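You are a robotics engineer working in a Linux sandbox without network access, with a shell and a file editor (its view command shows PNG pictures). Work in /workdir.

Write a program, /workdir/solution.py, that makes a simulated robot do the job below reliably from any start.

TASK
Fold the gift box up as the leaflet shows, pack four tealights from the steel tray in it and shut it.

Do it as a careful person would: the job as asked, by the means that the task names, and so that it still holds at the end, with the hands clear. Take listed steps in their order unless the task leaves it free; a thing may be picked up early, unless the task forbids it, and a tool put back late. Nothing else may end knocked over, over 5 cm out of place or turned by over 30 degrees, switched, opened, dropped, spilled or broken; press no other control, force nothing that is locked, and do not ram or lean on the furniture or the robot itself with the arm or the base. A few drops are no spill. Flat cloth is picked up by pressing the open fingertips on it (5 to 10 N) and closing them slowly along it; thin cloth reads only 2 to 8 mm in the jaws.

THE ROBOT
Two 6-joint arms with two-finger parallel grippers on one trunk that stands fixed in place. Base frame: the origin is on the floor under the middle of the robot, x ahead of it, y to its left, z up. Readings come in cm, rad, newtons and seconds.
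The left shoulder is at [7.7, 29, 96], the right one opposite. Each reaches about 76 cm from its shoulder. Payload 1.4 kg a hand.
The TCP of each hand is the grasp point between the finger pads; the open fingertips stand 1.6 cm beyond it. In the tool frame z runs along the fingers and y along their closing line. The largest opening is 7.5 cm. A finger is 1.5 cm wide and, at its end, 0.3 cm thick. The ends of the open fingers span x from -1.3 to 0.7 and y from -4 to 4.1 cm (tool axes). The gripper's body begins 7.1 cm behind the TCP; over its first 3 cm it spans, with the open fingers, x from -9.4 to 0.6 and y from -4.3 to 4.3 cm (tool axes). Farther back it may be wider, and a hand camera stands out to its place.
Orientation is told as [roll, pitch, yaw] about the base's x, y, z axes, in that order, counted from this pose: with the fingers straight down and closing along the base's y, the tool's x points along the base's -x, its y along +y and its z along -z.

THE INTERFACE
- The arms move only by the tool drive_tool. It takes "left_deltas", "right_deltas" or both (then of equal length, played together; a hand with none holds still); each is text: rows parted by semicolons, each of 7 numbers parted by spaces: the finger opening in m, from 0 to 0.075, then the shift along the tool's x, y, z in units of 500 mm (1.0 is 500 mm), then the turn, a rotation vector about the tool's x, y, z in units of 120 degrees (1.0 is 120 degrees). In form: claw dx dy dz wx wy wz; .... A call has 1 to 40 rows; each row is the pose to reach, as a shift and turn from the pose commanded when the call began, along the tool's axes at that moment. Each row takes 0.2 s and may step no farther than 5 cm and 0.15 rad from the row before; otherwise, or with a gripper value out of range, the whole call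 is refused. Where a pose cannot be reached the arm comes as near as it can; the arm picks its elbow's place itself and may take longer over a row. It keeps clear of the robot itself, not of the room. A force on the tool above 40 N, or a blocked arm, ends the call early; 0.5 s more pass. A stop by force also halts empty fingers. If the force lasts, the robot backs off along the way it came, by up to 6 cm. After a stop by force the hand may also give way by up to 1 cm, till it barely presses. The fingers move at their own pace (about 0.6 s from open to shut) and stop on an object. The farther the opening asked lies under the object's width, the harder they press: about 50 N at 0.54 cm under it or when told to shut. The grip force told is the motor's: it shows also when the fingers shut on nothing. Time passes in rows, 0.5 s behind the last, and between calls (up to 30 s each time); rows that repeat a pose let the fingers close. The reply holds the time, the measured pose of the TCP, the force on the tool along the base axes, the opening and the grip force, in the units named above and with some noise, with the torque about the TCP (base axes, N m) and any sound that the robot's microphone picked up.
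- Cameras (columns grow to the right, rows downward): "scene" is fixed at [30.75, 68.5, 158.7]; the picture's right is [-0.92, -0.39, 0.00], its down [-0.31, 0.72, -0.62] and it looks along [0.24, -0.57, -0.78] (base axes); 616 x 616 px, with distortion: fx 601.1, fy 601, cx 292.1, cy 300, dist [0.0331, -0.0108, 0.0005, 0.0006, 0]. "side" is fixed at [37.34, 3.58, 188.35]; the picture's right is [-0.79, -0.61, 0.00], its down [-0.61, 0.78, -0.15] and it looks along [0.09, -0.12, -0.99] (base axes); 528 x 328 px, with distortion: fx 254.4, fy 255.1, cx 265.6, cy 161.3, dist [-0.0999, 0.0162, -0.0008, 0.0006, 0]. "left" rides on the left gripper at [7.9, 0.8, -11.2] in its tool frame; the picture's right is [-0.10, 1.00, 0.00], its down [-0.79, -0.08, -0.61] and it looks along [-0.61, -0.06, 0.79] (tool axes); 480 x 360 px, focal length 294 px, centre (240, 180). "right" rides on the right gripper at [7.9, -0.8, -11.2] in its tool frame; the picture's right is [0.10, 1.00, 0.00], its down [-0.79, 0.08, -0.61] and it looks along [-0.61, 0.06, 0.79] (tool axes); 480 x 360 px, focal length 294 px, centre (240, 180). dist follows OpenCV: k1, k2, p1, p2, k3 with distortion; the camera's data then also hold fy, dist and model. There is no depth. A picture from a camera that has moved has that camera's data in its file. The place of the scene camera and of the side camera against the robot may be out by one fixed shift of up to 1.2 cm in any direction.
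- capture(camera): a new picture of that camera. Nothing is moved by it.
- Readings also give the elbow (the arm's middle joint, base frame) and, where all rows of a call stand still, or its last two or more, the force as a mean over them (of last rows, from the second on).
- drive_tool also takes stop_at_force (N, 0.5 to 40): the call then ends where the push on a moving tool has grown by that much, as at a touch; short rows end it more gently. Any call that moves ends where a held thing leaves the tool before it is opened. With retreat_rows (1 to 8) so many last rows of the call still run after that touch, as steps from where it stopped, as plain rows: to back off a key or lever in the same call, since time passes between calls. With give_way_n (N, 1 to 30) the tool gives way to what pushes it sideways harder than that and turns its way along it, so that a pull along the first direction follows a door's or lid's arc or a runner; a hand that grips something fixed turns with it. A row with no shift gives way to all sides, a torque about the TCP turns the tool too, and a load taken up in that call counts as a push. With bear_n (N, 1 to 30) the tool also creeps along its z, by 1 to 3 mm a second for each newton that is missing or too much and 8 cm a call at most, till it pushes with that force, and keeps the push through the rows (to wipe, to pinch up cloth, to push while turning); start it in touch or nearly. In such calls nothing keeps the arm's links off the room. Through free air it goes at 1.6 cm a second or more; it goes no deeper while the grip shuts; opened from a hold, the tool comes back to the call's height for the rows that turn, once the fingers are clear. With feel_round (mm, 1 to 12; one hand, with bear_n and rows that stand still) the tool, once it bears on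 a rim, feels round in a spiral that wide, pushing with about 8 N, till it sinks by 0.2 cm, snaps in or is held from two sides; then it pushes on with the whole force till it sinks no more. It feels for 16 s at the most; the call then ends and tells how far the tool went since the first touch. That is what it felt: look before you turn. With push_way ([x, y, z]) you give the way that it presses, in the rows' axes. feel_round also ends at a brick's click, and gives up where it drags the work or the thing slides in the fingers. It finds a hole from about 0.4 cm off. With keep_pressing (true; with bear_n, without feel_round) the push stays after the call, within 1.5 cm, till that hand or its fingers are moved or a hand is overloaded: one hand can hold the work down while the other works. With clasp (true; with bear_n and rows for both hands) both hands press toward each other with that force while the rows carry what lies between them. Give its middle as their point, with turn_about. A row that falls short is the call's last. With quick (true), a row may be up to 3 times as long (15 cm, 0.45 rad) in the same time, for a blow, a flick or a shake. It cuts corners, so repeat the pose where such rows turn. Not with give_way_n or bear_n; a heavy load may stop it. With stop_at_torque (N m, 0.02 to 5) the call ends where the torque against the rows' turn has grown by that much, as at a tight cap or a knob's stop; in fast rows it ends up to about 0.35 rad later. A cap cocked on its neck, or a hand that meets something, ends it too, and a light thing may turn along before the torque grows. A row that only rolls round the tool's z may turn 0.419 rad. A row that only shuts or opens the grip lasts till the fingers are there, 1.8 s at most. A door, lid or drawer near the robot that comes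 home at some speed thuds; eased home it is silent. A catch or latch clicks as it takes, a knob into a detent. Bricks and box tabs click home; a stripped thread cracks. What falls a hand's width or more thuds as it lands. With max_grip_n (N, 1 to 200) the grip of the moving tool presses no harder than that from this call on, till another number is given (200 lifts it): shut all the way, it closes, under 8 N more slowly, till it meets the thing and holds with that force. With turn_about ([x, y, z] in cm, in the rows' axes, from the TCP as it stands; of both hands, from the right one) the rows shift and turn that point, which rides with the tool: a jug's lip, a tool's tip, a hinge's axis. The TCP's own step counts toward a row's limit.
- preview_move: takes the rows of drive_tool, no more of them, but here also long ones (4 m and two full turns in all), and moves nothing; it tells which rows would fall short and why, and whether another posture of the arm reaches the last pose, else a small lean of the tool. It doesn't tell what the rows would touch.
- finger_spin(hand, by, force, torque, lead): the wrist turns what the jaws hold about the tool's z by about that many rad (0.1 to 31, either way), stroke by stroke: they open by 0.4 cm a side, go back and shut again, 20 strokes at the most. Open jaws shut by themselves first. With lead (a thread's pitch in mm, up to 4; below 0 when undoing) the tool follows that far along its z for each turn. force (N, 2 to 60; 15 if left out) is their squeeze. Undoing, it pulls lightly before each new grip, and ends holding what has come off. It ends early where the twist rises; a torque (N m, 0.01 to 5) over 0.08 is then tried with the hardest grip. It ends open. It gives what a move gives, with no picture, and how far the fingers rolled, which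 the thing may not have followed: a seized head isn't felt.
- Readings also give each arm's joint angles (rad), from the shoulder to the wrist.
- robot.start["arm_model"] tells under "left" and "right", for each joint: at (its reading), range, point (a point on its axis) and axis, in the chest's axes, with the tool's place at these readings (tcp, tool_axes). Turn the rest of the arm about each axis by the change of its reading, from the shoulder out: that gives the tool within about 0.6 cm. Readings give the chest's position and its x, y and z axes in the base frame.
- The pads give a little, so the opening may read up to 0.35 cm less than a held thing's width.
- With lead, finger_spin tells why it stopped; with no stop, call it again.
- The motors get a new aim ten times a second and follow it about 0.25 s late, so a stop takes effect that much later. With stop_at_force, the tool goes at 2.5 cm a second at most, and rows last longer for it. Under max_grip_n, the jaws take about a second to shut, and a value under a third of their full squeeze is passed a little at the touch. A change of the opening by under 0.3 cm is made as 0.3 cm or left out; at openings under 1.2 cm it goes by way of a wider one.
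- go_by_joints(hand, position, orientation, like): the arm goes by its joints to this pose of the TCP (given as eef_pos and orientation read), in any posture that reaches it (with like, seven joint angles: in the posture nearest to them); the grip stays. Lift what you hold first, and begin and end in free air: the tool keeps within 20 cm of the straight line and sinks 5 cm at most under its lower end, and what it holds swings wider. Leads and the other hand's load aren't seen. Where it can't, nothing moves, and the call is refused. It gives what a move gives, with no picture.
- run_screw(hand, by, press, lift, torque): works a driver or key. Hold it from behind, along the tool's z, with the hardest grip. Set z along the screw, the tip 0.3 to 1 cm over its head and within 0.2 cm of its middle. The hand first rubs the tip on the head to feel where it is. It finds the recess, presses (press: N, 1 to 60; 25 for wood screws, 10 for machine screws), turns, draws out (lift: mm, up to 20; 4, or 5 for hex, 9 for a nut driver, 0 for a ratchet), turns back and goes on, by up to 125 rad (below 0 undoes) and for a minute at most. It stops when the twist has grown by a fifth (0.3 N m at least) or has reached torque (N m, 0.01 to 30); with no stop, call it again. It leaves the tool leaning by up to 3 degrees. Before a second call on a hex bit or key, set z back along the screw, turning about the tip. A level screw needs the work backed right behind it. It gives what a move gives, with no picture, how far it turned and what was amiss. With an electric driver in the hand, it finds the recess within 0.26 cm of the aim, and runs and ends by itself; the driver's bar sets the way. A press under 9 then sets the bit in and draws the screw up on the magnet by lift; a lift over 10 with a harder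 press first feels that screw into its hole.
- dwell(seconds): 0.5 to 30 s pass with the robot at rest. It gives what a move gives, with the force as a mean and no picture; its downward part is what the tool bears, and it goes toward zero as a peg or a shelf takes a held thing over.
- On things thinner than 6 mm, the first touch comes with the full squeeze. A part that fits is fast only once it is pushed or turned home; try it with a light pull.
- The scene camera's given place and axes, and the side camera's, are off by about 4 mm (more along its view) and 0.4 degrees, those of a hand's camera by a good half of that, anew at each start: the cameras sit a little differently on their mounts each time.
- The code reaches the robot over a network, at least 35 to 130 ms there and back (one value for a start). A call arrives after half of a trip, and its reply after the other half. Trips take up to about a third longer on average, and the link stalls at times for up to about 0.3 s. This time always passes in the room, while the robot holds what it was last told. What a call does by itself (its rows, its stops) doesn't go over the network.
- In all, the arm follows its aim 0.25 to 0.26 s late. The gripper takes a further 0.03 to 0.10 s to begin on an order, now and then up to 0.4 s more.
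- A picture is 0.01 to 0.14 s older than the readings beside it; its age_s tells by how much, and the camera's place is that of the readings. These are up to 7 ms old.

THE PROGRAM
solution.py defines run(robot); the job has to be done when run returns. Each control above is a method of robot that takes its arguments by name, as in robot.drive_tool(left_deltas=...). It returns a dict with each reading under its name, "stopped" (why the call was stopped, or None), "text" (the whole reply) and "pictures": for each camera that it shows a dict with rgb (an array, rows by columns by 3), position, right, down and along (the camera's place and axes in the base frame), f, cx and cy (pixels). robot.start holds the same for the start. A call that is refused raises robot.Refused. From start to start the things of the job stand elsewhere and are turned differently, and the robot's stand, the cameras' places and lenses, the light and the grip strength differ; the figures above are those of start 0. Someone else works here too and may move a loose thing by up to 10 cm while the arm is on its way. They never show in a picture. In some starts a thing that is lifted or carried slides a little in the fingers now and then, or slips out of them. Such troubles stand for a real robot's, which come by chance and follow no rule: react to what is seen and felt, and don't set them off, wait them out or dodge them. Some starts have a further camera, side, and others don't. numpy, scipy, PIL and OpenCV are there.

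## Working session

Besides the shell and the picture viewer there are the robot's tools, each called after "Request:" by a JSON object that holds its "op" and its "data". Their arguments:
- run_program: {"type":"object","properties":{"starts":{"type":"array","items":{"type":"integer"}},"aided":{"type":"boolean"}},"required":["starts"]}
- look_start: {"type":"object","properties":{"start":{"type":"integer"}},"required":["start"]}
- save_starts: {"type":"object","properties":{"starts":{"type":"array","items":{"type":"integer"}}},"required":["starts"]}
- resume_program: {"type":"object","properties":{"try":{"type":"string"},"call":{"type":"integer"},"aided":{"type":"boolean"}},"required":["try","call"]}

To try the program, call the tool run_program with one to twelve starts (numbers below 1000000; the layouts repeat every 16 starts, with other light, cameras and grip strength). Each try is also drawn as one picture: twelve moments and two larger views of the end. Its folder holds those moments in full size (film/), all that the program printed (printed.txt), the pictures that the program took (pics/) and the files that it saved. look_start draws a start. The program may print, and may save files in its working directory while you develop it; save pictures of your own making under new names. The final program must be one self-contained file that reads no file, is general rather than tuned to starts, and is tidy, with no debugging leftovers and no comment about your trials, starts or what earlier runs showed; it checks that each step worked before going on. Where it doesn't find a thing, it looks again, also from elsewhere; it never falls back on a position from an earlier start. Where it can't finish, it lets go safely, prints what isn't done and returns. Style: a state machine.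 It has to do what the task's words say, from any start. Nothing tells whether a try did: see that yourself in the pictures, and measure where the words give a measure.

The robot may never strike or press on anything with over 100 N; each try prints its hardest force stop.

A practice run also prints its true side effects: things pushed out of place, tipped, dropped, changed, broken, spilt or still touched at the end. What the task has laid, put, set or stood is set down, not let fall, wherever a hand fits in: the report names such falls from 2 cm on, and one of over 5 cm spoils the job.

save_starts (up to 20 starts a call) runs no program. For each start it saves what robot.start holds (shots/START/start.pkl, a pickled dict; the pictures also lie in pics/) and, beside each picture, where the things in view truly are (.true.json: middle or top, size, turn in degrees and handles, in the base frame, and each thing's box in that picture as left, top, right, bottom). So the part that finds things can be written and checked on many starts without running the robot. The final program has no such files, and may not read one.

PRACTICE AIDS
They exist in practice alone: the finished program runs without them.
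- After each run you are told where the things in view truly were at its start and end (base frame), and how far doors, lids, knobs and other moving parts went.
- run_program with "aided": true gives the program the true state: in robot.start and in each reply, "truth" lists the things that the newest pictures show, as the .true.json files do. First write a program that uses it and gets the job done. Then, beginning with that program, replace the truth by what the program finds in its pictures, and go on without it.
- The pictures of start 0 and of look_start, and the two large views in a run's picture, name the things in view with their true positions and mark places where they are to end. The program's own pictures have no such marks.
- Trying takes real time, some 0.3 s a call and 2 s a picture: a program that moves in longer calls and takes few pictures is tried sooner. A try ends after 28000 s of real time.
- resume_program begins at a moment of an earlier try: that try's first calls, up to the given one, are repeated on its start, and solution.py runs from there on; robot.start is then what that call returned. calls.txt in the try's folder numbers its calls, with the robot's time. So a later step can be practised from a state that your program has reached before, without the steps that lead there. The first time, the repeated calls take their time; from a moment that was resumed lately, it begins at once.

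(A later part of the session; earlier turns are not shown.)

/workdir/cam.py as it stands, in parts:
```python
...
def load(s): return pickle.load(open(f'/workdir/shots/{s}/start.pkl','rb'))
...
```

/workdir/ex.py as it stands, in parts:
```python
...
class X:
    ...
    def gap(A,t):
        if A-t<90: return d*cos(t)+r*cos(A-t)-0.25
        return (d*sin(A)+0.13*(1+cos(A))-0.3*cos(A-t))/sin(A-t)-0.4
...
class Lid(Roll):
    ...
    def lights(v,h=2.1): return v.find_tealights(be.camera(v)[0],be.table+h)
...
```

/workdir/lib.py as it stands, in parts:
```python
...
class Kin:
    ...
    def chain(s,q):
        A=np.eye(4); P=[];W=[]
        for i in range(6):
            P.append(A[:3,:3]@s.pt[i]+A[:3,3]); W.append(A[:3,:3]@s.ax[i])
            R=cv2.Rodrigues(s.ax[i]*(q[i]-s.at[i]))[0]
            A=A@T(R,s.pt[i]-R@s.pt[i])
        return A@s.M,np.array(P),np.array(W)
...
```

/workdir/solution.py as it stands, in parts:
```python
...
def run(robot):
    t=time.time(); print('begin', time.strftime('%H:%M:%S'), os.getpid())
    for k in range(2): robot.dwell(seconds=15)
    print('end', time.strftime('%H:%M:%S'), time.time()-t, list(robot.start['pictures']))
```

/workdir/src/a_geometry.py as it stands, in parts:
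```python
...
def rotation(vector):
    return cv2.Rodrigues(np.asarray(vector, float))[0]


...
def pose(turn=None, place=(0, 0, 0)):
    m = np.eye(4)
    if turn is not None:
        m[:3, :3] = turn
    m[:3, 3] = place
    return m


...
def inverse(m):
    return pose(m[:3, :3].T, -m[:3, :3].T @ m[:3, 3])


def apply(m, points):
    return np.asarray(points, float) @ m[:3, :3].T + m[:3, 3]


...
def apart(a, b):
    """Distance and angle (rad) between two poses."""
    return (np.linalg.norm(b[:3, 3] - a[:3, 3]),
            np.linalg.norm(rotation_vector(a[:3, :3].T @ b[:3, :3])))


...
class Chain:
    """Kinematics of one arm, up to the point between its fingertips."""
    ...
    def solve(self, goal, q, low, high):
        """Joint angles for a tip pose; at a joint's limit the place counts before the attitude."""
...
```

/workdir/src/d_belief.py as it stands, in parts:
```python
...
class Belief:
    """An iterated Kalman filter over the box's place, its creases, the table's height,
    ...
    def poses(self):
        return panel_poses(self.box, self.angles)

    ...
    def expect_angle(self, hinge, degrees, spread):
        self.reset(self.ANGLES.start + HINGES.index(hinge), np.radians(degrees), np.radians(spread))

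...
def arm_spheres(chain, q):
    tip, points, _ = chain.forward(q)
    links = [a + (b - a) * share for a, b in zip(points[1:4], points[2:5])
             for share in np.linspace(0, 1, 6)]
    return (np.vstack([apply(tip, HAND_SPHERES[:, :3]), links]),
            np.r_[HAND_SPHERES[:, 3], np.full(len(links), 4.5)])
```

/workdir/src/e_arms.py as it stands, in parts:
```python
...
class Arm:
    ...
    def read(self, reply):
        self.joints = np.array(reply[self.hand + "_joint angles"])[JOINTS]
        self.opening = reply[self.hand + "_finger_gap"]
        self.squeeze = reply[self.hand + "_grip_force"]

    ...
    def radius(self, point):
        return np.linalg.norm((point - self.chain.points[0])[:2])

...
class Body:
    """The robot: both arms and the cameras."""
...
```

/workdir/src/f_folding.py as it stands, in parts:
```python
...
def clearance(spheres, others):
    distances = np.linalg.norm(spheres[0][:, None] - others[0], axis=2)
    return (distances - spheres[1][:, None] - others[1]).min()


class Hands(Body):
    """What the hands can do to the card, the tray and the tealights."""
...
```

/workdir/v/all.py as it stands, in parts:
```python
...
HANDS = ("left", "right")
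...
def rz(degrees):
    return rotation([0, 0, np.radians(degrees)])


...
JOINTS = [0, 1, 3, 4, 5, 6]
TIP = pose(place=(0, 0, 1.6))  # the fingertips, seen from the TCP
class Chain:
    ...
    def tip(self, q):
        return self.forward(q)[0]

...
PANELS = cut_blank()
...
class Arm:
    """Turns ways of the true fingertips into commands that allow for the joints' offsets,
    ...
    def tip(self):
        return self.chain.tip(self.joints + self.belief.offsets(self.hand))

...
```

```bash
cd /workdir; cat src/g_packing.py src/h_job.py
```

```text
    # -- the lid

    def back_angles(self):
        angles = self.belief.angles
        return angles["back"], angles["lid"]

    def expect_back(self, *pairs):
        self.belief.guesses = [{"back": back, "lid": lid} for back, lid in pairs]
        self.belief.expect_shift(0.6, 2)

    def lid_section(self, hand):
        return Section(self.arms[hand], "back", samples=[(-8, 0), (-8, 30), (3, 30)])

    def stop_front(self, hand):
        """Stand shut fingers before the front wall, so that the box cannot slide that way."""
        cut = Section(self.arms[hand], "front", samples=[(0, 18), (0, 35)])
        self.approach(hand, cut.stop((-3, 12), 10).tip, 0)
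        self.look(hand)
        self.move(hand, cut.stop((-2.5, 8), 35), cut.stop((-2, 3), 35), cut.stop((-0.6, 3), 35, speed=1))
        self.holding.add(hand)
        return cut

    def lift_by_wing(self, hand):
        """Lift the lid by a wing, so that its end stays off the table."""
        belief = self.belief
        cut = min((Section(self.arms[hand], hinge, 24, [(0, 0)]) for hinge in ("wing+", "wing-")),
                  key=lambda cut: cut.awkwardness)

        def stop(lift, gap=0):
            wing = panel_poses(belief.box, {**belief.angles, "back": 0.8 * lift, "lid": 0.2 * lift})[cut.hinge]
            point = apply(wing, (side_of(cut.hinge) * (PANELS["wing+"].pivot[0] + 1.9), 24, CARD / 2))
            upright = cut.stop((0, 0), 90 - belief.angles[cut.hinge]).tip[:3, :3]
            return Stop(pose(rotation(belief.box[:3, 0] * np.radians(0.67 * lift)) @ upright, point), gap, speed=2)

        self.approach(hand, backed_off(stop(0), 9).tip, 4)
        self.look(hand)
        self.expect_back((12, 0), (0, 0), (25, 3))
        self.move(hand, backed_off(stop(0, 4), 7), backed_off(stop(0, 4), 4), stop(0, 4))
        self.settle(hand)
        self.grip(hand, 0, 12)
        self.move(hand, *[stop(lift) for lift in (10, 20, 30, 40)])
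        self.move(hand, stop(52), stop(65))
        self.wait(2)
        self.move(hand, *[stop(lift) for lift in (52, 40, 28)])
        self.grip(hand, 4, 12)
        self.move(hand, backed_off(stop(28, 4), 6))
        self.approach(hand, self.lid_section(hand).stop((-19, 19), 10).tip, 7.5)
        self.look(hand)

    def sweep_lid(self, hand):
        """Slide a finger under the lid's end and sweep the back wall upright."""
        cut = self.lid_section(hand)
        self.approach(hand, cut.stop((-19, 19), 10).tip, 7.5)
        self.look(hand)
        back, lid = self.back_angles()
        x, z = on_lid(back, lid, LID)
        low = max(0.5, z - 2.5)
        self.expect_back((45, 10), (back, lid), (30, 5), (55, 20), (60, 40))
        self.move(hand, *[cut.stop(point, 50, OUTER, 7.5, speed=speed) for point, speed in (
            ((x - 4, z + 7), 3), ((x - 2.5, low), 1.5), ((x + 2, low), 1.5))])
        way = ((back + 10, 8, 50, 14.3), (max(back + 15, 35), 11, 50, 14), (55, 12, 50, 13.8),
               (75, 14, 48, 13.5), (88, 24, 45, 13.2), (90, 36, 42, 13))
        self.move(hand, *[cut.stop(on_lid(b, l, along), lean, OUTER, 7.5, 0.5 * heading(b + l + 90), 2)
                          for b, l, lean, along in way])
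        self.wait(1.5)
        self.move(hand, cut.stop(on_lid(80, 22, 13), 45, OUTER, 7.5, speed=2),
                  cut.stop(on_lid(55, 15, 13.5), 48, OUTER, 7.5, speed=2),
                  cut.stop(on_lid(55, 15, 13.5) + [-11, 2], 50, OUTER, 7.5))
        self.look(hand)

    def close_lid(self, hand, front):
        """One hand, astride the back corner, brings the lid down. The other, which waits in the
        section `front`, folds the flap in and stays at the rim as a shoehorn for it."""
        belief, helper, cut = self.belief, front.arm.hand, self.lid_section(hand)

        def astride(back, lid, push=0.0, speed=1.5, off=0.0):
            lean = np.interp(back + lid, (65, 90, 120, 157, 180), (50, 42, 38, 34, 14))
            inward = heading(back + lid + 90)
            off += CARD / 2 + 0.35 * max(0, inward @ [cos(lean), sin(lean)])
            point = on_lid(back, lid, np.interp(back + lid, (157, 180), (6.3, 6.9)), off)
            return cut.stop(point, lean, INNER, 7.5, push * inward, speed)

        def at_flap(lid, flap, offset, push=0.0, speed=1.2):
            x, z = on_panels([90, lid, flap], [WALL, LID, FLAP], 0)
            return front.stop(np.array([2 * HALF_LENGTH - x, z]) - offset, 18, force=(push, 0), speed=speed)

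        def at_rim(x, z, push=0.0):
            return front.stop((x, z), 22, force=(push, 0), speed=0.8)

        back, lid = self.back_angles()
        upright = max(lid + 10, 25)
        self.parked.discard(hand)
        self.move(hand, cut.stop((-24, 14), 45, gap=7.5))
        self.expect_back((50, 50), (45, 15), (65, 55), (55, 30), (90, 90), (80, 75))
        self.move(hand, astride(back, lid, speed=2.5, off=3), astride(back, lid, off=0.5),
                  astride((back + 90) / 2, (lid + upright) / 2, 1), astride(90, upright, 1))
        self.move(hand, *[astride(90, fold, 2) for fold in np.linspace(upright, 67, 4)[1:]])
        self.settle(hand)
        self.move(helper, front.stop((-3, 3), 35), front.stop((-4, 8.5), 18))
        self.settle(helper)
        belief.guesses = [{"lid": fold} for fold in (64, 54, 74)]
        belief.expect_angle("back", 90, 1)
        belief.loosen(3, "flap")
        self.look(helper)
        lid, flap = belief.angles["lid"], belief.angles["flap"]
        self.expect_back((90, 92), (50, 55), (80, 75), (65, 55), (90, 80), (45, 25))
        belief.expect_angle("flap", 70, 12)
        self.move(helper, at_flap(lid, flap, (1.3, 1.1)), at_flap(lid, flap, (0.3, 1.0), 1),
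                  *[at_flap(lid, fold, (0.3, 1.0), 3) for fold in np.linspace(flap, 100, 4)[1:]])
        self.move_both({hand: [astride(90, 72, 4, 0.5)], helper: [at_flap(69, 103, (0.3, 1.0), 4, 0.8)]})
        self.move_both({hand: [astride(90, 79, 6, 0.5)], helper: [at_rim(1.3, 5.0, 4)]})
        self.move(hand, astride(90, 88, 13, 0.5))
        self.wait(1)
        self.move_both({hand: [astride(90, 90, 10, 0.5)], helper: [at_rim(0.4, 6.0), at_rim(-2.5, 6.2)]})
        self.wait(1.5)
        self.move(hand, astride(90, 90), astride(90, 90, off=2.5),
                  cut.stop((-3, 14), 25, gap=7.5), cut.stop((-16, 22), 15, gap=7.5))
        self.move(helper, front.stop((-5, 12), 18))
        self.holding.discard(helper)
        self.look(helper)

    def push_box(self, hand, distance):
        """Push the shut box to the robot's left, with two fingers on its wall."""
        belief = self.belief

        def stop(travel, height, speed=2.5):
            yaw = azimuth(belief.box[:3, 1] * np.sign(belief.box[1, 1]))
            point = belief.box[:3, 3] + rz(yaw) @ [travel - HALF_LENGTH - 1.3, 0, height]
            return Stop(pose(attitude(yaw, 25), point), 7.5, speed=speed)

        self.approach(hand, stop(-3, 13).tip, 7.5)
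        self.look(hand)
        goal = shift(*(stop(distance, 0).tip - stop(0, 0).tip)[:2, 3]) @ belief.box
        self.move(hand, stop(-2, 9), stop(-2, 2.8), stop(distance, 2.8, 1), stop(distance - 2, 2.8),
                  stop(distance - 3, 13))
        belief.expect_box(goal, 1.0, 4)
        self.look(hand)

    # -- the tray and the tealights

    def tealights(self, view, height=None):
        self.belief.see_fingertips(view)
        height = self.belief.table + WAX if height is None else height
        return view.find_tealights(self.belief.camera(view)[0], height)

    def locate_tray(self, hand, near):
        """Look at the tray from above, if need be from several sides."""
        arm = self.arms[hand]
        for aside in ((0, 0, 0), (0, 8, 0), (0, -8, 0), (-7, 0, 0)):
            self.approach(hand, arm.viewpoint(near + aside, 40), 0)
            view = self.view(hand)
            self.belief.see_fingertips(view)
            middle = find_tray(view, self.belief.camera(view)[0], near, self.belief.table)
            if middle is not None:
                return middle
        raise Failed("the tray is not to be seen")

    def slide_tray(self, hand, middle, goal):
        """Press shut fingers on the tray's middle and draw it along."""
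        arm, belief = self.arms[hand], self.belief
        turn = arm.reaching(max(middle, goal, key=arm.radius))[:3, :3]
        for _ in range(3):
            self.move(hand, Stop(pose(turn, middle) @ shift(1, 0, -13), 0))
            view = self.view(hand)
            seen = find_tray(view, belief.camera(view)[0], middle, belief.table)
            if seen is None:
                raise Failed("the tray is not where it was")
            moved, middle = np.linalg.norm(seen - middle) > 3, seen
            if not moved:
                break
        self.move(hand, Stop(pose(turn, middle) @ shift(z=-3.5)))
        self.settle(hand)
        along = (goal - middle) / np.linalg.norm(goal - middle)
        self.move(hand, Stop(pose(turn, middle), speed=1), Stop(pose(turn, middle), force=(0, 0, -7)))
        self.move(hand, Stop(pose(turn, goal), force=3 * along + (0, 0, -7), speed=1.5))
        self.move(hand, Stop(arm.tip), Stop(arm.tip @ shift(z=-12)))
        return middle

    def holds_tealight(self, hand):
        arm = self.arms[hand]
        return arm.gap == 0 and 1.5 < arm.opening < 5.6 and arm.squeeze > 3

    def over(self, hand, point, height, gap, speed=2.5):
        return Stop(self.arms[hand].reaching(np.r_[point[:2], self.belief.table + height]), gap, speed=speed)

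    def take_tealight(self, hand, light):
        for _ in range(3):
            self.move(hand, backed_off(self.over(hand, light, 1, 7), 11, 3.5))
            seen = self.tealights(self.view(hand))
            if not seen:
                raise Failed("the tealight is not where it was")
            nearest = min(seen, key=lambda point: np.linalg.norm(point - light))
            moved, light = np.linalg.norm(nearest - light) > 2.5, nearest
            if not moved:
                break
        self.move(hand, backed_off(self.over(hand, light, 1, 7), 2.8), self.over(hand, light, 0.8, 7, 1.2))
        self.settle(hand)
        self.grip(hand, 0, 12)
        if not self.holds_tealight(hand):
            raise Failed("the fingers have missed the tealight")

    def set_tealight(self, hand, place):
        """Carry the tealight just over the walls and stand it at a place on the box's floor."""
        arm, belief, height = self.arms[hand], self.belief, 8.0
        self.move(hand, self.over(hand, arm.tip[:3, 3], height, 0),
                  self.over(hand, apply(belief.box, place), height, 0, 3), through=False)
        view = self.look(hand)
        offsets = [point - arm.tip[:3, 3] for point in self.tealights(view, arm.tip[2, 3] + 1.3)]
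        offset = min(offsets + [np.full(3, 9.0)], key=np.linalg.norm)
        point = apply(belief.box, place) - offset * (np.linalg.norm(offset[:2]) < 2)
        self.move(hand, self.over(hand, point, 6.8, 0), self.over(hand, point, 3.4, 0), through=False)
        self.settle(hand)
        self.move(hand, self.over(hand, point, 0.55, 0, 1), through=False)
        if arm.tip[2, 3] > belief.table + 2.6:
            raise Failed("something is under the tealight")
        self.grip(hand, 6.2)
        self.move(hand, self.over(hand, point, 11, 6.2))


# ---------------------------------------------------------------- the state machine

SIDES, WINGS = ("side+", "side-"), ("wing+", "wing-")
PLACES = [np.array([x, y, WAX]) for y in (-2.7, 3.5) for x in (-3.1, 3.1)]  # in the box's frame
TRAY_RADIUS = np.hypot(*TRAY_SIZE) / 2
VISITS = 12  # of one state, before the job is given up


class Job(Hands):
    """Each state is a method that does what the belief shows to be lacking, and returns the next."""

    def __init__(self, robot):
        super().__init__(robot)
        self.goal = self.front_hand = self.lid_hand = None
        self.tray = self.tray_home = None

    # -- helpers

    def survey(self, turn):
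        """Look over the table with all cameras until two of them agree on the box."""
        belief = self.belief
        for x, y in ((42, 22), (46, 36), (36, 16)):
            for hand, sign in zip(HANDS, (1, -1)):
                self.rise(hand)
                self.parked.discard(hand)
                self.swing(hand, self.arms[hand].viewpoint(np.array([x, sign * y, belief.table]), 45))
            views = [self.view(name) for name in (*self.fixed_cameras, *HANDS)]
            belief.expect_box(belief.search(views, 36, turn), 1.5, 3)
            if sum(belief.see(view) for view in views) >= 2:
                return views
        raise Lost("the box is not to be seen")

    def recover(self, trouble):
        for hand in HANDS:
            if not self.holds_tealight(hand):
                self.let_go(hand)
        self.belief.expect_shift(0.6, 2)
        place, self.work_place = self.work_place, None
        try:
            if isinstance(trouble, Lost):
                self.survey(32)
            if place is not None and not self.box_is_at(place):
                self.carry(place)
        finally:
            self.work_place = place

    def raise_side(self, hinges, hands):
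        cut = min((Section(self.arms[hand], hinge, along) for hand in hands for hinge in hinges
                   for along in (-4, 0, 4)), key=lambda cut: cut.awkwardness + 0.05 * abs(cut.along))
        self.fold_up(cut, WALL, 80, end=156, foot=5.2)

    def hold_for_front(self):
        if self.lid_hand not in self.holding:
            arm = self.arms[self.front_hand]
            cut = Section(arm, "front")
            busy = [self.ear_stop(arm, "front ear" + tag, fold) for tag in "+-" for fold in (0, 90, 150)]
            busy += [cut.stop((-6, 3), -30), cut.stop((0, 1.5)), self.sweep_stop(cut, 83, 113)]
            self.hold_floor(self.lid_hand, [stop.tip for stop in busy])

    def lights_in_box(self):
        """The tealights that show when the right hand looks into the box, in the box's frame."""
        self.approach("right", self.arms["right"].viewpoint(self.belief.box[:3, 3], 35), 7)
        view = self.look("right")
        return [apply(inverse(self.belief.box), point) for point in self.tealights(view)]

    def spare_tealight(self):
        """One that stands outside the box: in the tray, or wherever it has got to."""
        box = self.belief.box
        for point in (self.tray, self.tray + (0, 12, 0), (self.tray + box[:3, 3]) / 2, box[:3, 3] - (0, 10, 0),
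                      self.tray - (10, 0, 0), self.tray + (8, 0, 0)):
            self.approach("right", self.arms["right"].viewpoint(point, 36), 7)
            lights = [light for light in self.tealights(self.view("right"))
                      if np.abs(apply(inverse(box), light)[:2]).max() > HALF_LENGTH]
            if lights:
                return min(lights, key=self.arms["right"].radius)
        raise Failed("no more tealights are to be seen")

    def lid_is_shut(self):
        back, lid = self.back_angles()
        return back > 80 and back + lid > 173

    # -- states

    def find_things(self):
        belief = self.belief
        views = self.survey(180)
        lights = [light for view in views for light in view.find_tealights(belief.camera(view)[0], belief.table + WAX)]
        self.tray = np.median(lights, 0) if lights else belief.box[:3, 3] * (1, 0, 1) - (0, 22, 0)
        # The box is worked on between the arms, its lid to one side, no farther out than the blank lay.
        lid_right = belief.box[1, 1] < 0
        self.front_hand, self.lid_hand = HANDS if lid_right else HANDS[::-1]
        farthest = max(apply(belief.box, panel.corners)[:, 0].max() for panel in PANELS.values())
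        self.goal = pose(rz(180 * lid_right), (min(41, farthest - 11.7), 4.5 if lid_right else -4.5, belief.table))
        return self.move_tray_aside

    def move_tray_aside(self):
        self.tray = self.locate_tray("right", self.tray)
        if self.tray[1] < -42.5:
            return self.raise_first_side
        aside = np.array([np.clip(self.tray[0], 34, 45), -45, self.tray[2]])
        start = self.slide_tray("right", self.tray, aside)
        self.tray = aside
        if self.tray_home is None:
            self.tray_home = start
        return self.move_tray_aside

    def raise_first_side(self):
        angles = self.belief.angles
        self.raise_side([hinge for hinge in SIDES if angles[hinge] > 8] or SIDES, HANDS)
        return self.bring_box

    def bring_box(self):
        if not self.box_is_at(self.goal):
            self.carry(self.goal)
            return self.bring_box
        self.work_place = self.goal
        return self.raise_second_side

    def raise_second_side(self):
        for hinge in SIDES:
            if self.belief.angles[hinge] < 77:
                self.raise_side([hinge], [self.front_hand])
        return self.fold_front_ears

    def fold_front_ears(self):
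        self.hold_for_front()
        for tag in "+-":
            if self.belief.angles["front ear" + tag] < 70:
                self.fold_ear(self.front_hand, "front ear" + tag, 70)
        for hinge in SIDES:
            if self.belief.angles[hinge] < 78:
                self.right_wall(self.front_hand, hinge)
                return self.fold_front_ears
        return self.raise_front_wall

    def raise_front_wall(self):
        if self.front_angles()[0] > 25:
            return self.roll_front_wall
        self.hold_for_front()
        self.sweep_front(self.front_hand)
        return self.raise_front_wall

    def roll_front_wall(self):
        front, roll = self.front_angles()
        if front > 82 and roll > 165:
            return self.fold_back_ears
        self.hold_for_front()
        self.tuck_front(self.front_hand)
        return self.roll_front_wall

    def fold_back_ears(self):
        self.holding.discard(self.lid_hand)
        self.hold_front(self.front_hand)
        for tag in "+-":
            if self.belief.angles["back ear" + tag] < 76:
                self.fold_ear(self.lid_hand, "back ear" + tag, 76)
        self.let_go(self.front_hand)
        return self.raise_wings

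    def raise_wings(self):
        for hinge in WINGS:
            if self.belief.angles[hinge] < 86:
                self.fold_up(Section(self.arms[self.lid_hand], hinge, 22.5), WING, 86, end=160, seconds=4)
        return self.raise_flap

    def raise_flap(self):
        # Only the spring of this crease keeps the lid shut, so it is not laid over.
        self.fold_up(Section(self.arms[self.lid_hand], "flap"), FLAP, 44)
        return self.pack

    def pack(self):
        if not self.holds_tealight("right"):
            lights = [p for p in self.lights_in_box() if np.abs(p[:2]).max() < HALF_LENGTH]
            if len(lights) >= 4:
                return self.raise_lid
            rooms = [min([np.linalg.norm(p - place) for p in lights] + [5.6]) for place in PLACES]
            self.place = PLACES[int(np.argmax(rooms))]
            self.take_tealight("right", self.spare_tealight())
        self.set_tealight("right", self.place)
        return self.pack

    def raise_lid(self):
        back, lid = self.back_angles()
        if back > 33:
            return self.shut_lid
        if self.front_hand not in self.holding:
            self.front_stop = self.stop_front(self.front_hand)
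        if on_lid(back, lid, LID)[1] < 1.5:
            self.lift_by_wing(self.lid_hand)
        else:
            self.sweep_lid(self.lid_hand)
        return self.raise_lid

    def shut_lid(self):
        if self.lid_is_shut():
            return self.make_room
        if self.front_hand not in self.holding:
            self.front_stop = self.stop_front(self.front_hand)
            self.approach(self.lid_hand, self.lid_section(self.lid_hand).stop((-21, 22), 15).tip, 7.5)
            self.look(self.lid_hand)
        self.close_lid(self.lid_hand, self.front_stop)
        return self.shut_lid

    def make_room(self):
        self.work_place = None
        if self.tray_home is None:
            return self.check
        lack = self.tray_home[1] + TRAY_RADIUS + HALF_LENGTH - self.belief.box[1, 3]
        if lack < 0:
            return self.return_tray
        self.push_box("right", lack + 2)
        return self.make_room

    def return_tray(self):
        self.tray = self.locate_tray("right", self.tray)
        if np.linalg.norm(self.tray - self.tray_home) < 2.5:
            return self.check
        self.slide_tray("right", self.tray, self.tray_home)
        self.tray = self.tray_home
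        return self.return_tray

    def check(self):
        for hand in HANDS:
            self.park(hand)
        return None


def run(robot):
    job = Job(robot)
    state, trouble, visits = job.find_things, None, Counter()
    while state is not None:
        visits[state] += 1
        if visits[state] > VISITS:
            print(f"Not done: {state.__name__.replace('_', ' ')} and what follows ({trouble}).")
            return
        try:
            if trouble is not None:
                job.recover(trouble)
            state, trouble = state(), None
        except (Failed, robot.Refused) as error:
            trouble = error
    print("Done.")
```

```bash
cd /workdir; cat dev.py; cat t_search.py; cat mont.py; ls runs | tail -8; ls shots/4 shots/4/*; cat solution.py
```

```text
"""Development helpers (not part of the solution)."""
import glob, pickle, os, sys
SRC=''.join(open(f).read() for f in sorted(glob.glob('/workdir/src/*.py')))
exec(compile(SRC,'/workdir/v/all.py','exec'),globals())
open('/workdir/v/all.py','w').write(SRC)
np.set_printoptions(linewidth=220,suppress=True,precision=2)
TRUE={'front wall':'front','wall top':'rim','inner wall':'inner','back wall':'back','lid':'lid','lid flap':'flap','right side':'side+','left side':'side-','right front ear':'front ear+','left front ear':'front ear-','right back ear':'back ear+','left back ear':'back ear-','right lid wing':'wing+','left lid wing':'wing-'}
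def short(n): return n.replace('front ear','fe').replace('back ear','be').replace('side','s').replace('wing','w')
class Spy:
    """Wraps the robot: counts calls, keeps the truth."""
    def __init__(s,robot,n=0):
        s.only=(); s.r=robot; s.start=robot.start; s.Refused=robot.Refused; s.n=n; s.truth={}; s.lights=[]; s.last=robot.start; s.note(robot.start)
    def note(s,r):
        if 't' in r: s.last=r
        for t in r.get('truth') or []: s.truth[t['name']]=dict(t,n=s.n)
        if r.get('truth'): s.lights=[t for t in r['truth'] if t['name']=='tealight']
        txt=[l for l in r.get('text','').split('\n') if l.strip() and not l.startswith(('t:','left_','right_','chest','truth')) and 'so far' not in l and 'picture' not in l and 'joints allow' not in l and l.strip()!='taken']
        if txt or r.get('stopped'): print('   [%d] !!'%s.n,[t[:150] for t in txt] or r.get('stopped'))
    def __getattr__(s,k):
        def f(**a):
            s.n+=1; r=getattr(s.r,k)(**a); s.note(r); return r
        return f
    def angles(s): return ' '.join('%s=%.0f%s'%(short(TRUE[n[9:]]),t['now'],'' if t['n']==s.n else '?') for n,t in sorted(s.truth.items()) if 'now' in t and abs(t['now'])>1.5 and (not s.only or short(TRUE[n[9:]]) in s.only))
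    def box(s):
        b=s.truth.get('gift box'); return '' if not b else '%.1f %.1f %.0f'%(*b['centre'][:2],b['yaw'])+(' tilt %s'%b['tilt'] if b['tilt'] else '')
def draw(belief,view,k=1):
    im=cv2.resize(view.rgb[:,:,::-1],None,fx=k,fy=k,interpolation=cv2.INTER_CUBIC).copy()
    pix,nor,idx,backed,_,_=belief.edge_rows(view)
    if len(pix):
        off,ok=view.find_edges(pix,nor,backed,3); ok&=np.abs(off)<1.5
        for a,c,o in zip(pix,backed,ok): cv2.circle(im,tuple(((a+.5)*k*8).astype(int)-4),9,((255,0,0) if c else (0,160,0)) if o else (0,0,255),-1,cv2.LINE_AA,3)
    return im
def say(body,hand,tag=''):
    a=body.arms[hand]; I=inverse(body.belief.box); p=(I@a.tip)[:3,3]; d=(I@a.aimed_tip)[:3,3]; spy=body.robot
    r=np.degrees(I[:3,:3]@rotation_vector(a.tip[:3,:3]@a.aimed_tip[:3,:3].T))
    f=lambda v:','.join('%.1f'%x for x in v)
    print('[%d] %s %s tip %s err %s g%.1f N%.0f | %s | %s'%(spy.n,tag,hand[0],f(p),f(p-d),a.opening,a.squeeze,spy.angles(),spy.box()))
def look(body,name,tag='',k=1):
    v=body.view(name); b=body.belief; ag,sh=b.see(v)
    cv2.imwrite('fit_%03d_%s.png'%(body.robot.n,name),draw(b,v,k))
    print('[%d] look %s %s %d/%d box %s %.1f table %.2f | %s'%(body.robot.n,name,tag,ag.sum(),sh.sum(),b.x[:2],np.degrees(b.x[2]),b.table,' '.join('%s=%.0f~%.0f'%(short(h),a,b.doubt(h)) for h,a in b.angles.items() if abs(a)>2)))
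    return v
def save(obj,body,name):
    r=body.robot; body.robot=None
    pickle.dump((obj,body,r.n,r.truth),open(name+'.pkl','wb')); body.robot=r; print('CHECKPOINT',name,'call',r.n)
def restore(path,robot):
    obj,body,n,truth=pickle.load(open(path,'rb')); body.robot=Spy(robot,n); body.robot.truth={**truth,**body.robot.truth}
    for a in body.arms.values(): a.__dict__.setdefault('extra',np.zeros(6))
    return obj,body
START=int(os.getcwd().split('start')[-1]) if 'start' in os.getcwd() else -1
if START>=0: sys.stdout=open('log.txt','w',buffering=1)
def rebase(b,robot,n):
    """Continue with an older belief from a later moment."""
    b.robot.n=n
    for h,a in b.arms.items():
        a.read(robot.start); a.gap=a.opening
        if a.tip[2,3]>b.belief.table+2: b.swing(h,a.tip)
NAME={v:'gift box '+k for k,v in TRUE.items()}
def crease_frame(be,name,along):
    """x: inward, z: up, origin on the table under the crease."""
    p=PANELS[name]; out=np.cross([0,0,1],p.axis)
    m=pose(np.c_[-out,np.cross([0,0,1],-out),[0,0,1]],[*p.pivot[:2],0])
    m[:3,3]+=np.abs(p.axis)*along
    return be.poses()[p.parent]@m
def best_yaw(arm,C,x=0,tilts=(0,35)):
    best=[]
    for yaw in (90,-90):
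        cost=0
        for t in tilts:
            T=C@pose(ry(t)@attitude(yaw,0),[x,0,1]); q=arm.solve(T); d,an=arm.shortfall(T)
            cost+=d+10*an+0.3*abs(q[5])
        best.append((cost,yaw))
    return min(best)[1]
import glob,pickle,json,time,sys
exec(''.join(open(f).read() for f in sorted(glob.glob('/workdir/src/[a-e]*.py'))))
np.set_printoptions(linewidth=200,suppress=True,precision=1)
class R: pass
for k in range(16):
    r=R(); r.start=pickle.load(open(f'shots/{k}/start.pkl','rb')); b=Body(r); be=b.belief
    views=[View(n,p,{h:a.joints for h,a in b.arms.items()},{h:a.opening for h,a in b.arms.items()}) for n,p in r.start['pictures'].items()]
    tr={}
    for f in glob.glob(f'shots/{k}/pics/*.true.json'):
        j=json.load(open(f)); j=j if isinstance(j,list) else j.get('things',j)
        for t in j: tr[t['name']]=t
    be.x[:4]=45,10,0,74; t=time.time()
    B=be.search(views,36,180); be.expect_box(B,0,0); t1=time.time()-t
    out=[]
    for v in sorted(views,key=lambda v:v.name in HANDS):
        ag,due=be.fit(v); out.append('%s %d/%d'%(v.name[:2],ag.sum(),due.sum()))
    g=tr['gift box']
    print(k,'search',B[:2,3]-g['centre'][:2],'%.0f'%wrap(np.degrees(np.arctan2(B[1,0],B[0,0]))-g['yaw']),'fit',be.x[:2]-g['centre'][:2],'%.0f'%wrap(np.degrees(be.x[2])-g['yaw']),'z %.1f'%be.table,*out,'%.1fs'%t1,end=' | ')
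    g=tr.get('steel tray')
    if g:
      for v in views:
        c=np.array(g['centre']); 
        if v.inside(v.project(be.camera(v)[0],c[None]),30)[0]:
            m,turn,s=find_tray(v,be.camera(v)[0],c+[4,-5,0],be.table); print(v.name[:2],m-c[:2],'%d'%(wrap(2*(turn-g['yaw']))/2),'%.2f'%s,len(v.find_tealights(be.camera(v)[0],76.1)),end='; ')
    print()
import sys, cv2, numpy as np
# mont.py out cols scale files...
out,cols,k=sys.argv[1],int(sys.argv[2]),float(sys.argv[3]); ims=[]
for f in sys.argv[4:]:
    im=cv2.resize(cv2.imread(f),None,fx=k,fy=k,interpolation=cv2.INTER_CUBIC if k>1 else cv2.INTER_AREA)
    cv2.putText(im,f.split('/')[-1][:-4],(4,14),0,0.5,(0,255,255),1); ims.append(im)
H=max(i.shape[0] for i in ims); W=max(i.shape[1] for i in ims); rows=-(-len(ims)//cols)
o=np.zeros((rows*H,cols*W,3),np.uint8)
for n,i in enumerate(ims): o[n//cols*H:n//cols*H+i.shape[0],n%cols*W:n%cols*W+i.shape[1]]=i
cv2.imwrite(out,o)
059_start4
060_start4
061_start4
062_start4
063_start0
063_start1
063_start2
063_start3
shots/4/start.pkl

shots/4:
pics
start.pkl

shots/4/pics:
000_left.json
000_left.png
000_left.true.json
000_right.json
000_right.png
000_right.true.json
000_scene.json
000_scene.png
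000_scene.true.json
000_side.json
000_side.png
000_side.true.json
import time, os
def run(robot):
    t=time.time(); print('begin', time.strftime('%H:%M:%S'), os.getpid())
    for k in range(2): robot.dwell(seconds=15)
    print('end', time.strftime('%H:%M:%S'), time.time()-t, list(robot.start['pictures']))
```

```bash
cd /workdir; python3 - <<'E'
import pickle,json,glob
s=pickle.load(open('shots/4/start.pkl','rb'))
print(s.keys())
print({k:(list(v.keys())) for k,v in s['pictures'].items()})
f=glob.glob('shots/4/pics/*scene*.true.json')[0]
print(open(f).read()[:2500])
E
tail -30 runs/062_start4/calls.txt
```

```text
dict_keys(['stopped', 'text', 't', 'left_eef_pos', 'left_orientation', 'left_force', 'left_moment', 'left_finger_gap', 'left_grip_force', 'left_joint angles', 'left_elbow', 'right_eef_pos', 'right_orientation', 'right_force', 'right_moment', 'right_finger_gap', 'right_grip_force', 'right_joint angles', 'right_elbow', 'chest position', 'chest axes', 'pictures', 'arm_model'])
{'scene': ['position', 'right', 'down', 'along', 'f', 'cx', 'cy', 'fy', 'dist', 'model', 'age_s', 'rgb'], 'right': ['position', 'right', 'down', 'along', 'f', 'cx', 'cy', 'age_s', 'rgb'], 'left': ['position', 'right', 'down', 'along', 'f', 'cx', 'cy', 'age_s', 'rgb'], 'side': ['position', 'right', 'down', 'along', 'f', 'cx', 'cy', 'fy', 'dist', 'model', 'age_s', 'rgb']}
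{"time_s": 0.0, "things": [{"name": "gift box", "centre": [36.0, 14.0, 74.1], "size": [16.3, 17.3, 0.3], "yaw": -172.0, "tilt": 0, "foot_top_z": [74.0, 74.3], "box": [69, 348, 234, 453]}, {"name": "tealight", "centre": [29.7, -34.6, 75.4], "size": [4.9, 4.9, 2.0], "yaw": 81.0, "tilt": 0, "foot_top_z": [74.4, 76.4], "box": [366, 258, 394, 279]}, {"name": "gift box inside", "top": [36.0, 13.8, 74.3], "size": [13.6, 13.6], "yaw": -172.0}, {"name": "tealight", "centre": [41.8, -36.0, 75.4], "size": [4.9, 4.9, 2.0], "yaw": 61.0, "tilt": 0, "foot_top_z": [74.4, 76.4], "box": [316, 234, 344, 254]}, {"name": "tealight", "centre": [35.9, -29.2, 75.4], "size": [4.9, 4.9, 2.0], "yaw": 101.0, "tilt": 0, "foot_top_z": [74.4, 76.4], "box": [319, 258, 349, 279]}, {"name": "tealight", "centre": [35.6, -41.4, 75.4], "size": [4.9, 4.9, 2.0], "yaw": 41.0, "tilt": 0, "foot_top_z": [74.4, 76.4], "box": [361, 233, 388, 253]}, {"name": "steel tray", "centre": [35.7, -35.3, 74.6], "size": [17.0, 19.0, 1.2], "yaw": -139.0, "tilt": 0, "foot_top_z": [74.0, 75.2], "box": [306, 232, 406, 292]}, {"name": "gift box right lid wing", "centre": [29.5, -9.1, 74.1], "handles": [[28.4, -10.4, 74.1]], "moves": "turns", "axis": [-0.14, 0.99, 0.0], "pivot": [31.3, -8.5, 74.1], "now": 0.0, "shut_open": [90.0, 0.0], "box": [263, 315, 319, 364]}, {"name": "gift box right back ear", "centre": [27.1, 1.6, 74.1], "handles": [[27.8, -0.4, 74.1]], "moves": "turns", "axis": [-0.99, -0.14, 0.0], "pivot": [26.6, 4.2, 74.1], "now": 0.0, "shut_open": [90.0, 0.0], "box": [236, 368, 275, 385]}, {"name": "gift box lid", "centre": [39.0, -7.5, 74.1], "moves": "turns", "axis": [-0.99, -0.14, 0.0], "pivot": [37.8, 0.6, 74.1], "now": 0.0, "shut_open": [90.0, 0.0], "box": [170, 298, 306, 354]}, {"name": "gift box back wall", "centre":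 [37.5, 3.0, 74.1], "moves": "turns", "axis": [-0.99, -0.14, 0.0], "pivot": [37.2, 5.4, 74.1], "now": -0.0, "shut_open": [90.0, 0.0], "box": [149, 333, 204, 368]}, {"name": "gift box right side", "centre": [25.5, 12.5, 74.1], "moves": "turns", "axis": [-0.14, 0.99, 0.0], "pivot": [27.9, 12.8, 74.1], "now": 0.0, "shut_open": [90.0, 0.0], "box": [164, 384, 236, 453]}, {"name": "gift box lid flap", "centre": [40.4, -17.5, 74.1], "handles": [[40.5, -18.7, 74.1]], "moves": "turns", "axis": [-0.99, -0.14, 0.0], "pivot": [40.1, -15.5, 74.1], "now": 0.0, "shut_open": [90.0, 0.0], "box": [260, 283, 308, 312]}, {"name": "gift box left lid wing", "centre": [48.5, -6.5, 74.1], "handles": [[50.0, -7
721 1206.9 s capture
722 1208.4 s drive_tool
723 1209.2 s drive_tool
724 1210.0 s drive_tool
725 1210.9 s drive_tool
726 1211.0 s capture
727 1212.7 s drive_tool
728 1213.8 s drive_tool
729 1214.8 s drive_tool
730 1216.0 s drive_tool
731 1217.1 s drive_tool
732 1218.5 s drive_tool
733 1219.4 s drive_tool
734 1219.5 s capture
735 1220.5 s drive_tool
736 1223.2 s dwell
737 1223.3 s capture
738 1225.0 s drive_tool
739 1226.4 s drive_tool
740 1226.5 s capture
741 1237.2 s dwell
742 1237.3 s capture
743 1237.5 s capture
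744 1248.1 s dwell
745 1248.2 s capture
746 1248.4 s capture
747 1259.0 s dwell
748 1259.1 s capture
749 1259.3 s capture
750 1259.4 s capture
```

```bash
cd /workdir; df -h . | tail -1; du -sh runs; ls runs/062_start4/pics | tail -5; ls runs/062_start4/pics | wc -l; grep -c capture runs/062_start4/calls.txt; ls runs/062_start4; python3 - <<'E'
import pickle
s=pickle.load(open('shots/4/start.pkl','rb'))
print(s['text']); print(s['arm_model']['left'])
E
grep -h '!!' runs/*/log.txt | sed 's/\[[0-9]*\]//' | sed 's/[0-9.]\+/N/g' | sort | uniq -c | sort -rn | head -20
```

```text
/dev/vda        252G  2.1G   80G   3% /
616M	runs
803_scene.png
804_right.json
804_right.png
805_scene.json
805_scene.png
32
117
calls.txt
film
film.png
fit_699_right.png
fit_712_right.png
fit_718_right.png
fit_726_left.png
log.txt
pics
pressed.pkl
printed.txt
solution.py
t: 0.0
left_eef_pos: [26.83, -3.62, 97.76]
left_orientation: [-0.031, 0.004, -0.016]
left_force: [0.0, 0.8, -0.1]
left_moment: [0.01, 0.01, 0.04]
left_finger_gap: 7.51
left_grip_force: 0.1
left_joint angles: [0.918, 0.586, 0.0, 1.075, 1.457, 1.55, 0.902]
left_elbow: [16.09, 16.81, 117.99]
right_eef_pos: [32.93, -36.16, 95.3]
right_orientation: [0.002, 0.025, 0.023]
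right_force: [0.4, -0.2, -0.1]
right_moment: [0.0, -0.01, 0.0]
right_finger_gap: 7.51
right_grip_force: 0.1
right_joint angles: [-0.188, 0.206, 0.0, 1.709, 1.251, 1.574, -0.211]
right_elbow: [13.3, -31.39, 121.8]
chest position: [0.01, 0.0, 96.01]
chest axes: [[1.0, 0.0, 0.0], [0.0, 1.0, 0.0], [0.0, 0.0, 1.0]]
{'at': [0.91892, 0.58661, 0.0, 1.07442, 1.45822, 1.54915, 0.90268], 'range': [[-2.58309, 3.01942], [-1.53589, 2.05949], [0.0, 0.0], [0.03491, 3.05433], [-1.53589, 1.53589], [0.03491, 3.10669], [-2.05949, 2.05949]], 'point': [[6.0, 30.0, -4.09], [7.21, 28.41, 0.0], [7.21, 28.41, 0.0], [16.08, 16.79, 21.99], [31.21, -3.03, 25.75], [33.71, -6.3, 18.44], [31.3, -3.27, 14.82]], 'axis': [[0.0, 0.0, -1.0], [0.7949, 0.6067, 0.0], [0.0, 0.0, 0.0], [0.7949, 0.6067, 0.0], [0.7949, 0.6067, 0.0], [0.6066, -0.7947, 0.0223], [0.0037, 0.0309, 0.9995]], 'slides': [False, False, False, False, False, False, False], 'tcp': [26.85, -3.61, 1.75], 'tool_axes': [[-0.9999, 0.0164, 0.0032], [0.0163, 0.9994, -0.0309], [-0.0037, -0.0309, -0.9995]]}
     81     !! None ['stops so far: N, the hardest at N N']
     28     !! ["right joints allow a turn about the tool's z of: [N, -N]"]
     12     !! ["left joints allow a turn about the tool's z of: [N, -N]"]
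      8     !! ['taken']
      3 N: N(gN tN xN)     !! ["right joints allow a turn about the tool's z of: [N, -N]"]
      3     !! stopped in row N (right hand): the arm was blocked (hand on something outside); the commanded pose is now the measured one ['stops so far: N, the hardest at N N', 'stopped in row N (right hand): the arm was blocked (hand on something outside); the commanded pose is now the measured one']
      3     !! ['stopped in row N (right hand): the force on the tool passed its limit at N N (the readings are from after the stop); the commanded pose is now the me']
      3     !! ['stopped in row N (left hand): the held thing left the tool; the commanded pose is now the measured one']
      2     !! stopped in row N (left hand): the force on the tool passed its limit at N N (the readings are from after the stop); the commanded pose is now the measured one ['stops so far: N, the hardest at N N', 'stopped in row N (left hand): the force on the tool passed its limit at N N (the readings are from after the stop); the commanded pose is now the measured one']
      2     !! ['stopped in row N (right hand): the arm was blocked; the commanded pose is now the measured one']
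      2     !! None ['right hand out of reach, approached as far as the arm can: row N (row N: the arm would meet the other arm; short by N cm and N rad)']
      1 wing+ yaw N aN N d N: down N(gN t-N xN)     !! ["right joints allow a turn about the tool's z of: [N, -N]"]
      1 rim yaw N aN N d N: down N(gN NN t-N xN PN) catch N(gN NN t-N xN PN) N(gN NN tN xN PN) N(gN NN tN xN PN)     !! ['stopped in row N (left hand): the held thing left the tool; the commanded pose is now the measured one']
      1 inner yaw N aN N d N: down N(gN NN t-N xN PN) catch N(gN NN t-N xN PN) N(gN NN tN xN PN)     !! ['stopped in row N (left hand): the held thing left the tool; the commanded pose is now the measured one']
      1 flap yaw -N aN N d N: down N(gN t-N xN) catch N(gN t-N xN) N(gN tN xN) N(gN tN xN) N(gN tN xN)     !! ['stopped in row N (right hand): the held thing left the tool; the commanded pose is now the measured one']
      1 N: N(gN tN xN) hold N(gN tN xN)     !! ["right joints allow a turn about the tool's z of: [N, -N]"]
      1     !! stopped in row N (right hand): the force on the tool passed its limit at N N (the readings are from after the stop); the commanded pose is now the measured one ['stops so far: N, the hardest at N N', 'stopped in row N (right hand): the force on the tool passed its limit at N N (the readings are from after the stop); the commanded pose is now the measured one']
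      1     !! stopped in row N (right hand): the arm was blocked (hand on something outside); the commanded pose is now the measured one ['stops so far: N', 'stopped in row N (right hand): the arm was blocked (hand on something outside); the commanded pose is now the measured one']
      1     !! stopped in row N (left hand): the arm was blocked (hand on something outside); the commanded pose is now the measured one ['stops so far: N, the hardest at N N', 'stopped in row N (left hand): the arm was blocked (hand on something outside); the commanded pose is now the measured one']
      1     !! ['stopped in row N (left hand): the force on the tool passed its limit at N N (the readings are from after the stop); the commanded pose is now the mea']
```

```bash
cd /workdir; mv dev.py old/dev2.py; mv ex.py old/ex2.py; cat > mock.py <<'E'
"""Kinematic mock: catches exceptions, shortfalls and clearances."""
import glob,pickle,json,time,sys,traceback
exec(compile(''.join(open(f).read() for f in sorted(glob.glob('/workdir/src/*.py'))),'/workdir/v/mock_all.py','exec'))
open('/workdir/v/mock_all.py','w').write(''.join(open(f).read() for f in sorted(glob.glob('/workdir/src/*.py'))))
np.set_printoptions(linewidth=200,suppress=True,precision=1)
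from collections import defaultdict
def where():
    st=[f.name for f in traceback.extract_stack() if f.filename.endswith('mock_all.py') and f.name not in('run','call','play','move','move_both','trace','steps','<dictcomp>','<listcomp>')]
    return '/'.join(st[:3])
class Fake:
    class Refused(Exception): pass
    def __init__(s,k):
        s.start=pickle.load(open(f'shots/{k}/start.pkl','rb')); st=s.start
        chest=pose(np.array(st['chest axes']).T,st['chest position'])
        s.ch={h:Chain(st['arm_model'][h],chest) for h in HANDS}
        s.q={h:np.array(st[h+'_joint angles'])[JOINTS] for h in HANDS}; s.gap={h:7.5 for h in HANDS}
        s.cmd={h:s.ch[h].tip(s.q[h]) for h in HANDS}; s.n=0; s.t=0; s.pics=0; s.worst=defaultdict(dict); s.time=Counter()
        s.tr={}
        for f in glob.glob(f'shots/{k}/pics/*.true.json'):
            for t in json.load(open(f))['things']: s.tr[t['name']]=t
    def note(s,kind,v,lim,sign=1):
        if sign*v>sign*lim:
            w=where(); s.worst[w][kind]=sign*max(sign*v,sign*s.worst[w].get(kind,v))
    def reply(s):
        s.n+=1; r={'stopped':None,'text':''}
        for h in HANDS:
            q=s.job.arms[h].aim if hasattr(s,'job') else s.q[h]
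            r[h+'_joint angles']=np.insert(q,2,0).tolist(); r[h+'_finger_gap']=s.gap[h]; r[h+'_grip_force']=10
        return r
    def check(s):
        sp={h:arm_spheres(s.ch[h],s.q[h]) for h in HANDS}
        s.note('arms',clearance(sp['left'],sp['right']),1.5,-1)
        for h in HANDS:
            c,r=sp[h]; c=c[:13]; r=r[:13]
            d=np.linalg.norm(np.maximum(0,np.maximum([-20,-36,87]-c,c-[14.5,36,93])),axis=1)-r
            s.note('chest',d.min(),1.5,-1)
    def drive_tool(s,**a):
        rows={h:[np.array(r.split(),float) for r in a[h+'_deltas'].split(';')] for h in HANDS if h+'_deltas' in a}
        org={h:s.cmd[h]@inverse(TIP) for h in rows}; n=len(next(iter(rows.values()))); assert n<=40
        for i in range(n):
            for h in rows:
                r=rows[h][i]; m=org[h]@pose(rotation(r[4:]*np.radians(120)),r[1:4]*50)@TIP
                d,an=apart(m@inverse(TIP),s.cmd[h]@inverse(TIP)); assert d<5 and an<.15,(d,an)
                s.cmd[h]=m; s.q[h]=s.ch[h].solve(m,s.q[h],*s.ch[h].limits.T); d,an=apart(m,s.ch[h].tip(s.q[h])); s.note('cmdshort',d+10*an,0.3)
                s.gap[h]=r[0]*100
                if 'tealight' in where() and s.gap[h]<1: s.gap[h]=4.7
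            s.check()
        dt=0.2*n+0.65; s.t+=dt; s.time[where().split('/')[0]]+=dt
        return s.reply()
    def go_by_joints(s,hand,position,orientation,like):
        q0=s.q[hand]; q1=np.array(like)[JOINTS]; be=s.job.belief
        for u in np.linspace(0,1,8):
            s.q[hand]=q0+u*(q1-q0); s.check()
            c,r=arm_spheres(s.ch[hand],s.q[hand]); card=np.vstack([apply(m,PANELS[n].samples) for n,m in be.poses().items()])
            s.note('swingcard',clearance((c,r),(card,0)),1.0,-1)
        s.cmd[hand]=s.ch[hand].tip(q1); s.job.arms[hand].aim=q1
        dt=1+np.abs(q1-q0).max()/0.7; s.t+=dt; s.time[where().split('/')[0]]+=dt
        return s.reply()
    def dwell(s,seconds): s.t+=seconds; s.time[where().split('/')[0]]+=seconds; return s.reply()
    def capture(s,camera): s.n+=1; s.pics+=1; return {'pictures':{camera:s.start['pictures'][camera]}}
_steps=Arm.steps
def steps(self,stops):
    out=_steps(self,stops); q=self.aim
    for st in stops:
        q=self.solve(st.tip,q); d,an=apart(st.tip,self.chain.tip(q)); F.note('short_cm',d,0.3); F.note('short_deg',np.degrees(an),4)
    return out
Arm.steps=steps
def see(self,view):
    for h,a in self.guesses[0].items(): self.expect_angle(h,a+(12 if h=='front' and a==47 else 0)*0,1)
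    self.guesses=[{}]; return True
Belief.see=see; Belief.see_fingertips=lambda s,v:None
Belief.search=lambda s,v,r,t: pose(rz(F.tr['gift box']['yaw']),[*F.tr['gift box']['centre'][:2],74])
class V:
    def __init__(s,name,*a): s.name=name
    def find_tealights(s,cam,h):
        if h>78: return []
        return [p for p in F.lights]
View=V; Belief.camera=lambda s,v:(np.eye(4),None)
find_tray=lambda *a:F.tray.copy()
_slide=Hands.slide_tray
def slide(s,hand,middle,goal):
    r=_slide(s,hand,middle,goal); F.lights=[p+goal-F.tray if np.linalg.norm(p-F.tray)<10 else p for p in F.lights]; F.tray=goal.copy(); return r
Hands.slide_tray=slide
_set=Hands.set_tealight
def sett(s,hand,place):
    _set(s,hand,place); F.lights.pop(int(np.argmin([s.arms['right'].radius(p)+99*(np.linalg.norm(p-F.tray)>10) for p in F.lights]))); F.lights.append(apply(s.belief.box,place))
Hands.set_tealight=sett
_pinch=Hands.pinch
_init=Job.__init__
def init(s,r): _init(s,r); F.job=s
Job.__init__=init
Hands.pinch=lambda s,*a,**k:(_pinch(s,*a,**k),True)[1]
_rec=Job.recover
def rec(s,t): print('   trouble',t); _rec(s,t)
Job.recover=rec
_play=Body.play
def play(s,rows,*a,**k):
    _play(s,rows,*a,**k)
    if where().endswith('pinch'):
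        for h in rows: s.arms[h].opening=min(7.5,s.arms[h].opening+2)
Body.play=play
for k in map(int,sys.argv[1:]):
    F=Fake(k); g=F.tr['steel tray']; F.tray=np.array([*g['centre'][:2],74.4]); F.lights=[F.tray+rz(g['yaw'])@[a*4.2,b*4.4,1.7] for a in(1,-1) for b in(1,-1)]
    t=time.time(); run(F)
    print('== layout',k,'calls',F.n,'pics',F.pics,'robot s %.0f'%F.t,'cpu %.0f'%(time.time()-t),'goal',F.job.goal[:2,3])
    for w,d in F.worst.items(): print('    ',w,{a:round(float(b),1) for a,b in d.items()})
print({k:int(v) for k,v in F.time.items()})
E
python3 mock.py 4 2>&1 | tail -60
```

```text
/workdir/v/mock_all.py:865: RuntimeWarning: divide by zero encountered in scalar divide
  self.extra[:3] = extra * min(1, limit / np.linalg.norm(extra))
Done.
== layout 4 calls 432 pics 80 robot s 625 cpu 6 goal [39.7  4.5]
     move_tray_aside/locate_tray/approach {'short_deg': 5.3}
     fold_back_ears/fold_ear {'arms': 1.5}
     raise_lid/lift_by_wing {'short_deg': 23.9}
{'find_things': 3, 'move_tray_aside': 16, 'raise_first_side': 44, 'bring_box': 10, 'raise_second_side': 42, 'fold_front_ears': 50, 'raise_front_wall': 34, 'roll_front_wall': 20, 'fold_back_ears': 53, 'raise_wings': 131, 'raise_flap': 46, 'pack': 85, 'raise_lid': 42, 'shut_lid': 23, 'return_tray': 16, 'check': 1}
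```

```bash
cd /workdir; (python3 -W ignore mock.py 0 1 2 3 5 6 7 8 > v/m1.txt 2>&1 & python3 -W ignore mock.py 9 10 11 12 13 14 15 > v/m2.txt 2>&1; wait); cat v/m1.txt v/m2.txt | grep -v '^Done'
```

```text
Traceback (most recent call last):
  File "/workdir/mock.py", line 103, in <module>
    F=Fake(k); g=F.tr['steel tray']; F.tray=np.array([*g['centre'][:2],74.4]); F.lights=[F.tray+rz(g['yaw'])@[a*4.2,b*4.4,1.7] for a in(1,-1) for b in(1,-1)]
                 ~~~~^^^^^^^^^^^^^^
KeyError: 'steel tray'
Traceback (most recent call last):
  File "/workdir/mock.py", line 103, in <module>
    F=Fake(k); g=F.tr['steel tray']; F.tray=np.array([*g['centre'][:2],74.4]); F.lights=[F.tray+rz(g['yaw'])@[a*4.2,b*4.4,1.7] for a in(1,-1) for b in(1,-1)]
                 ~~~~^^^^^^^^^^^^^^
KeyError: 'steel tray'
```

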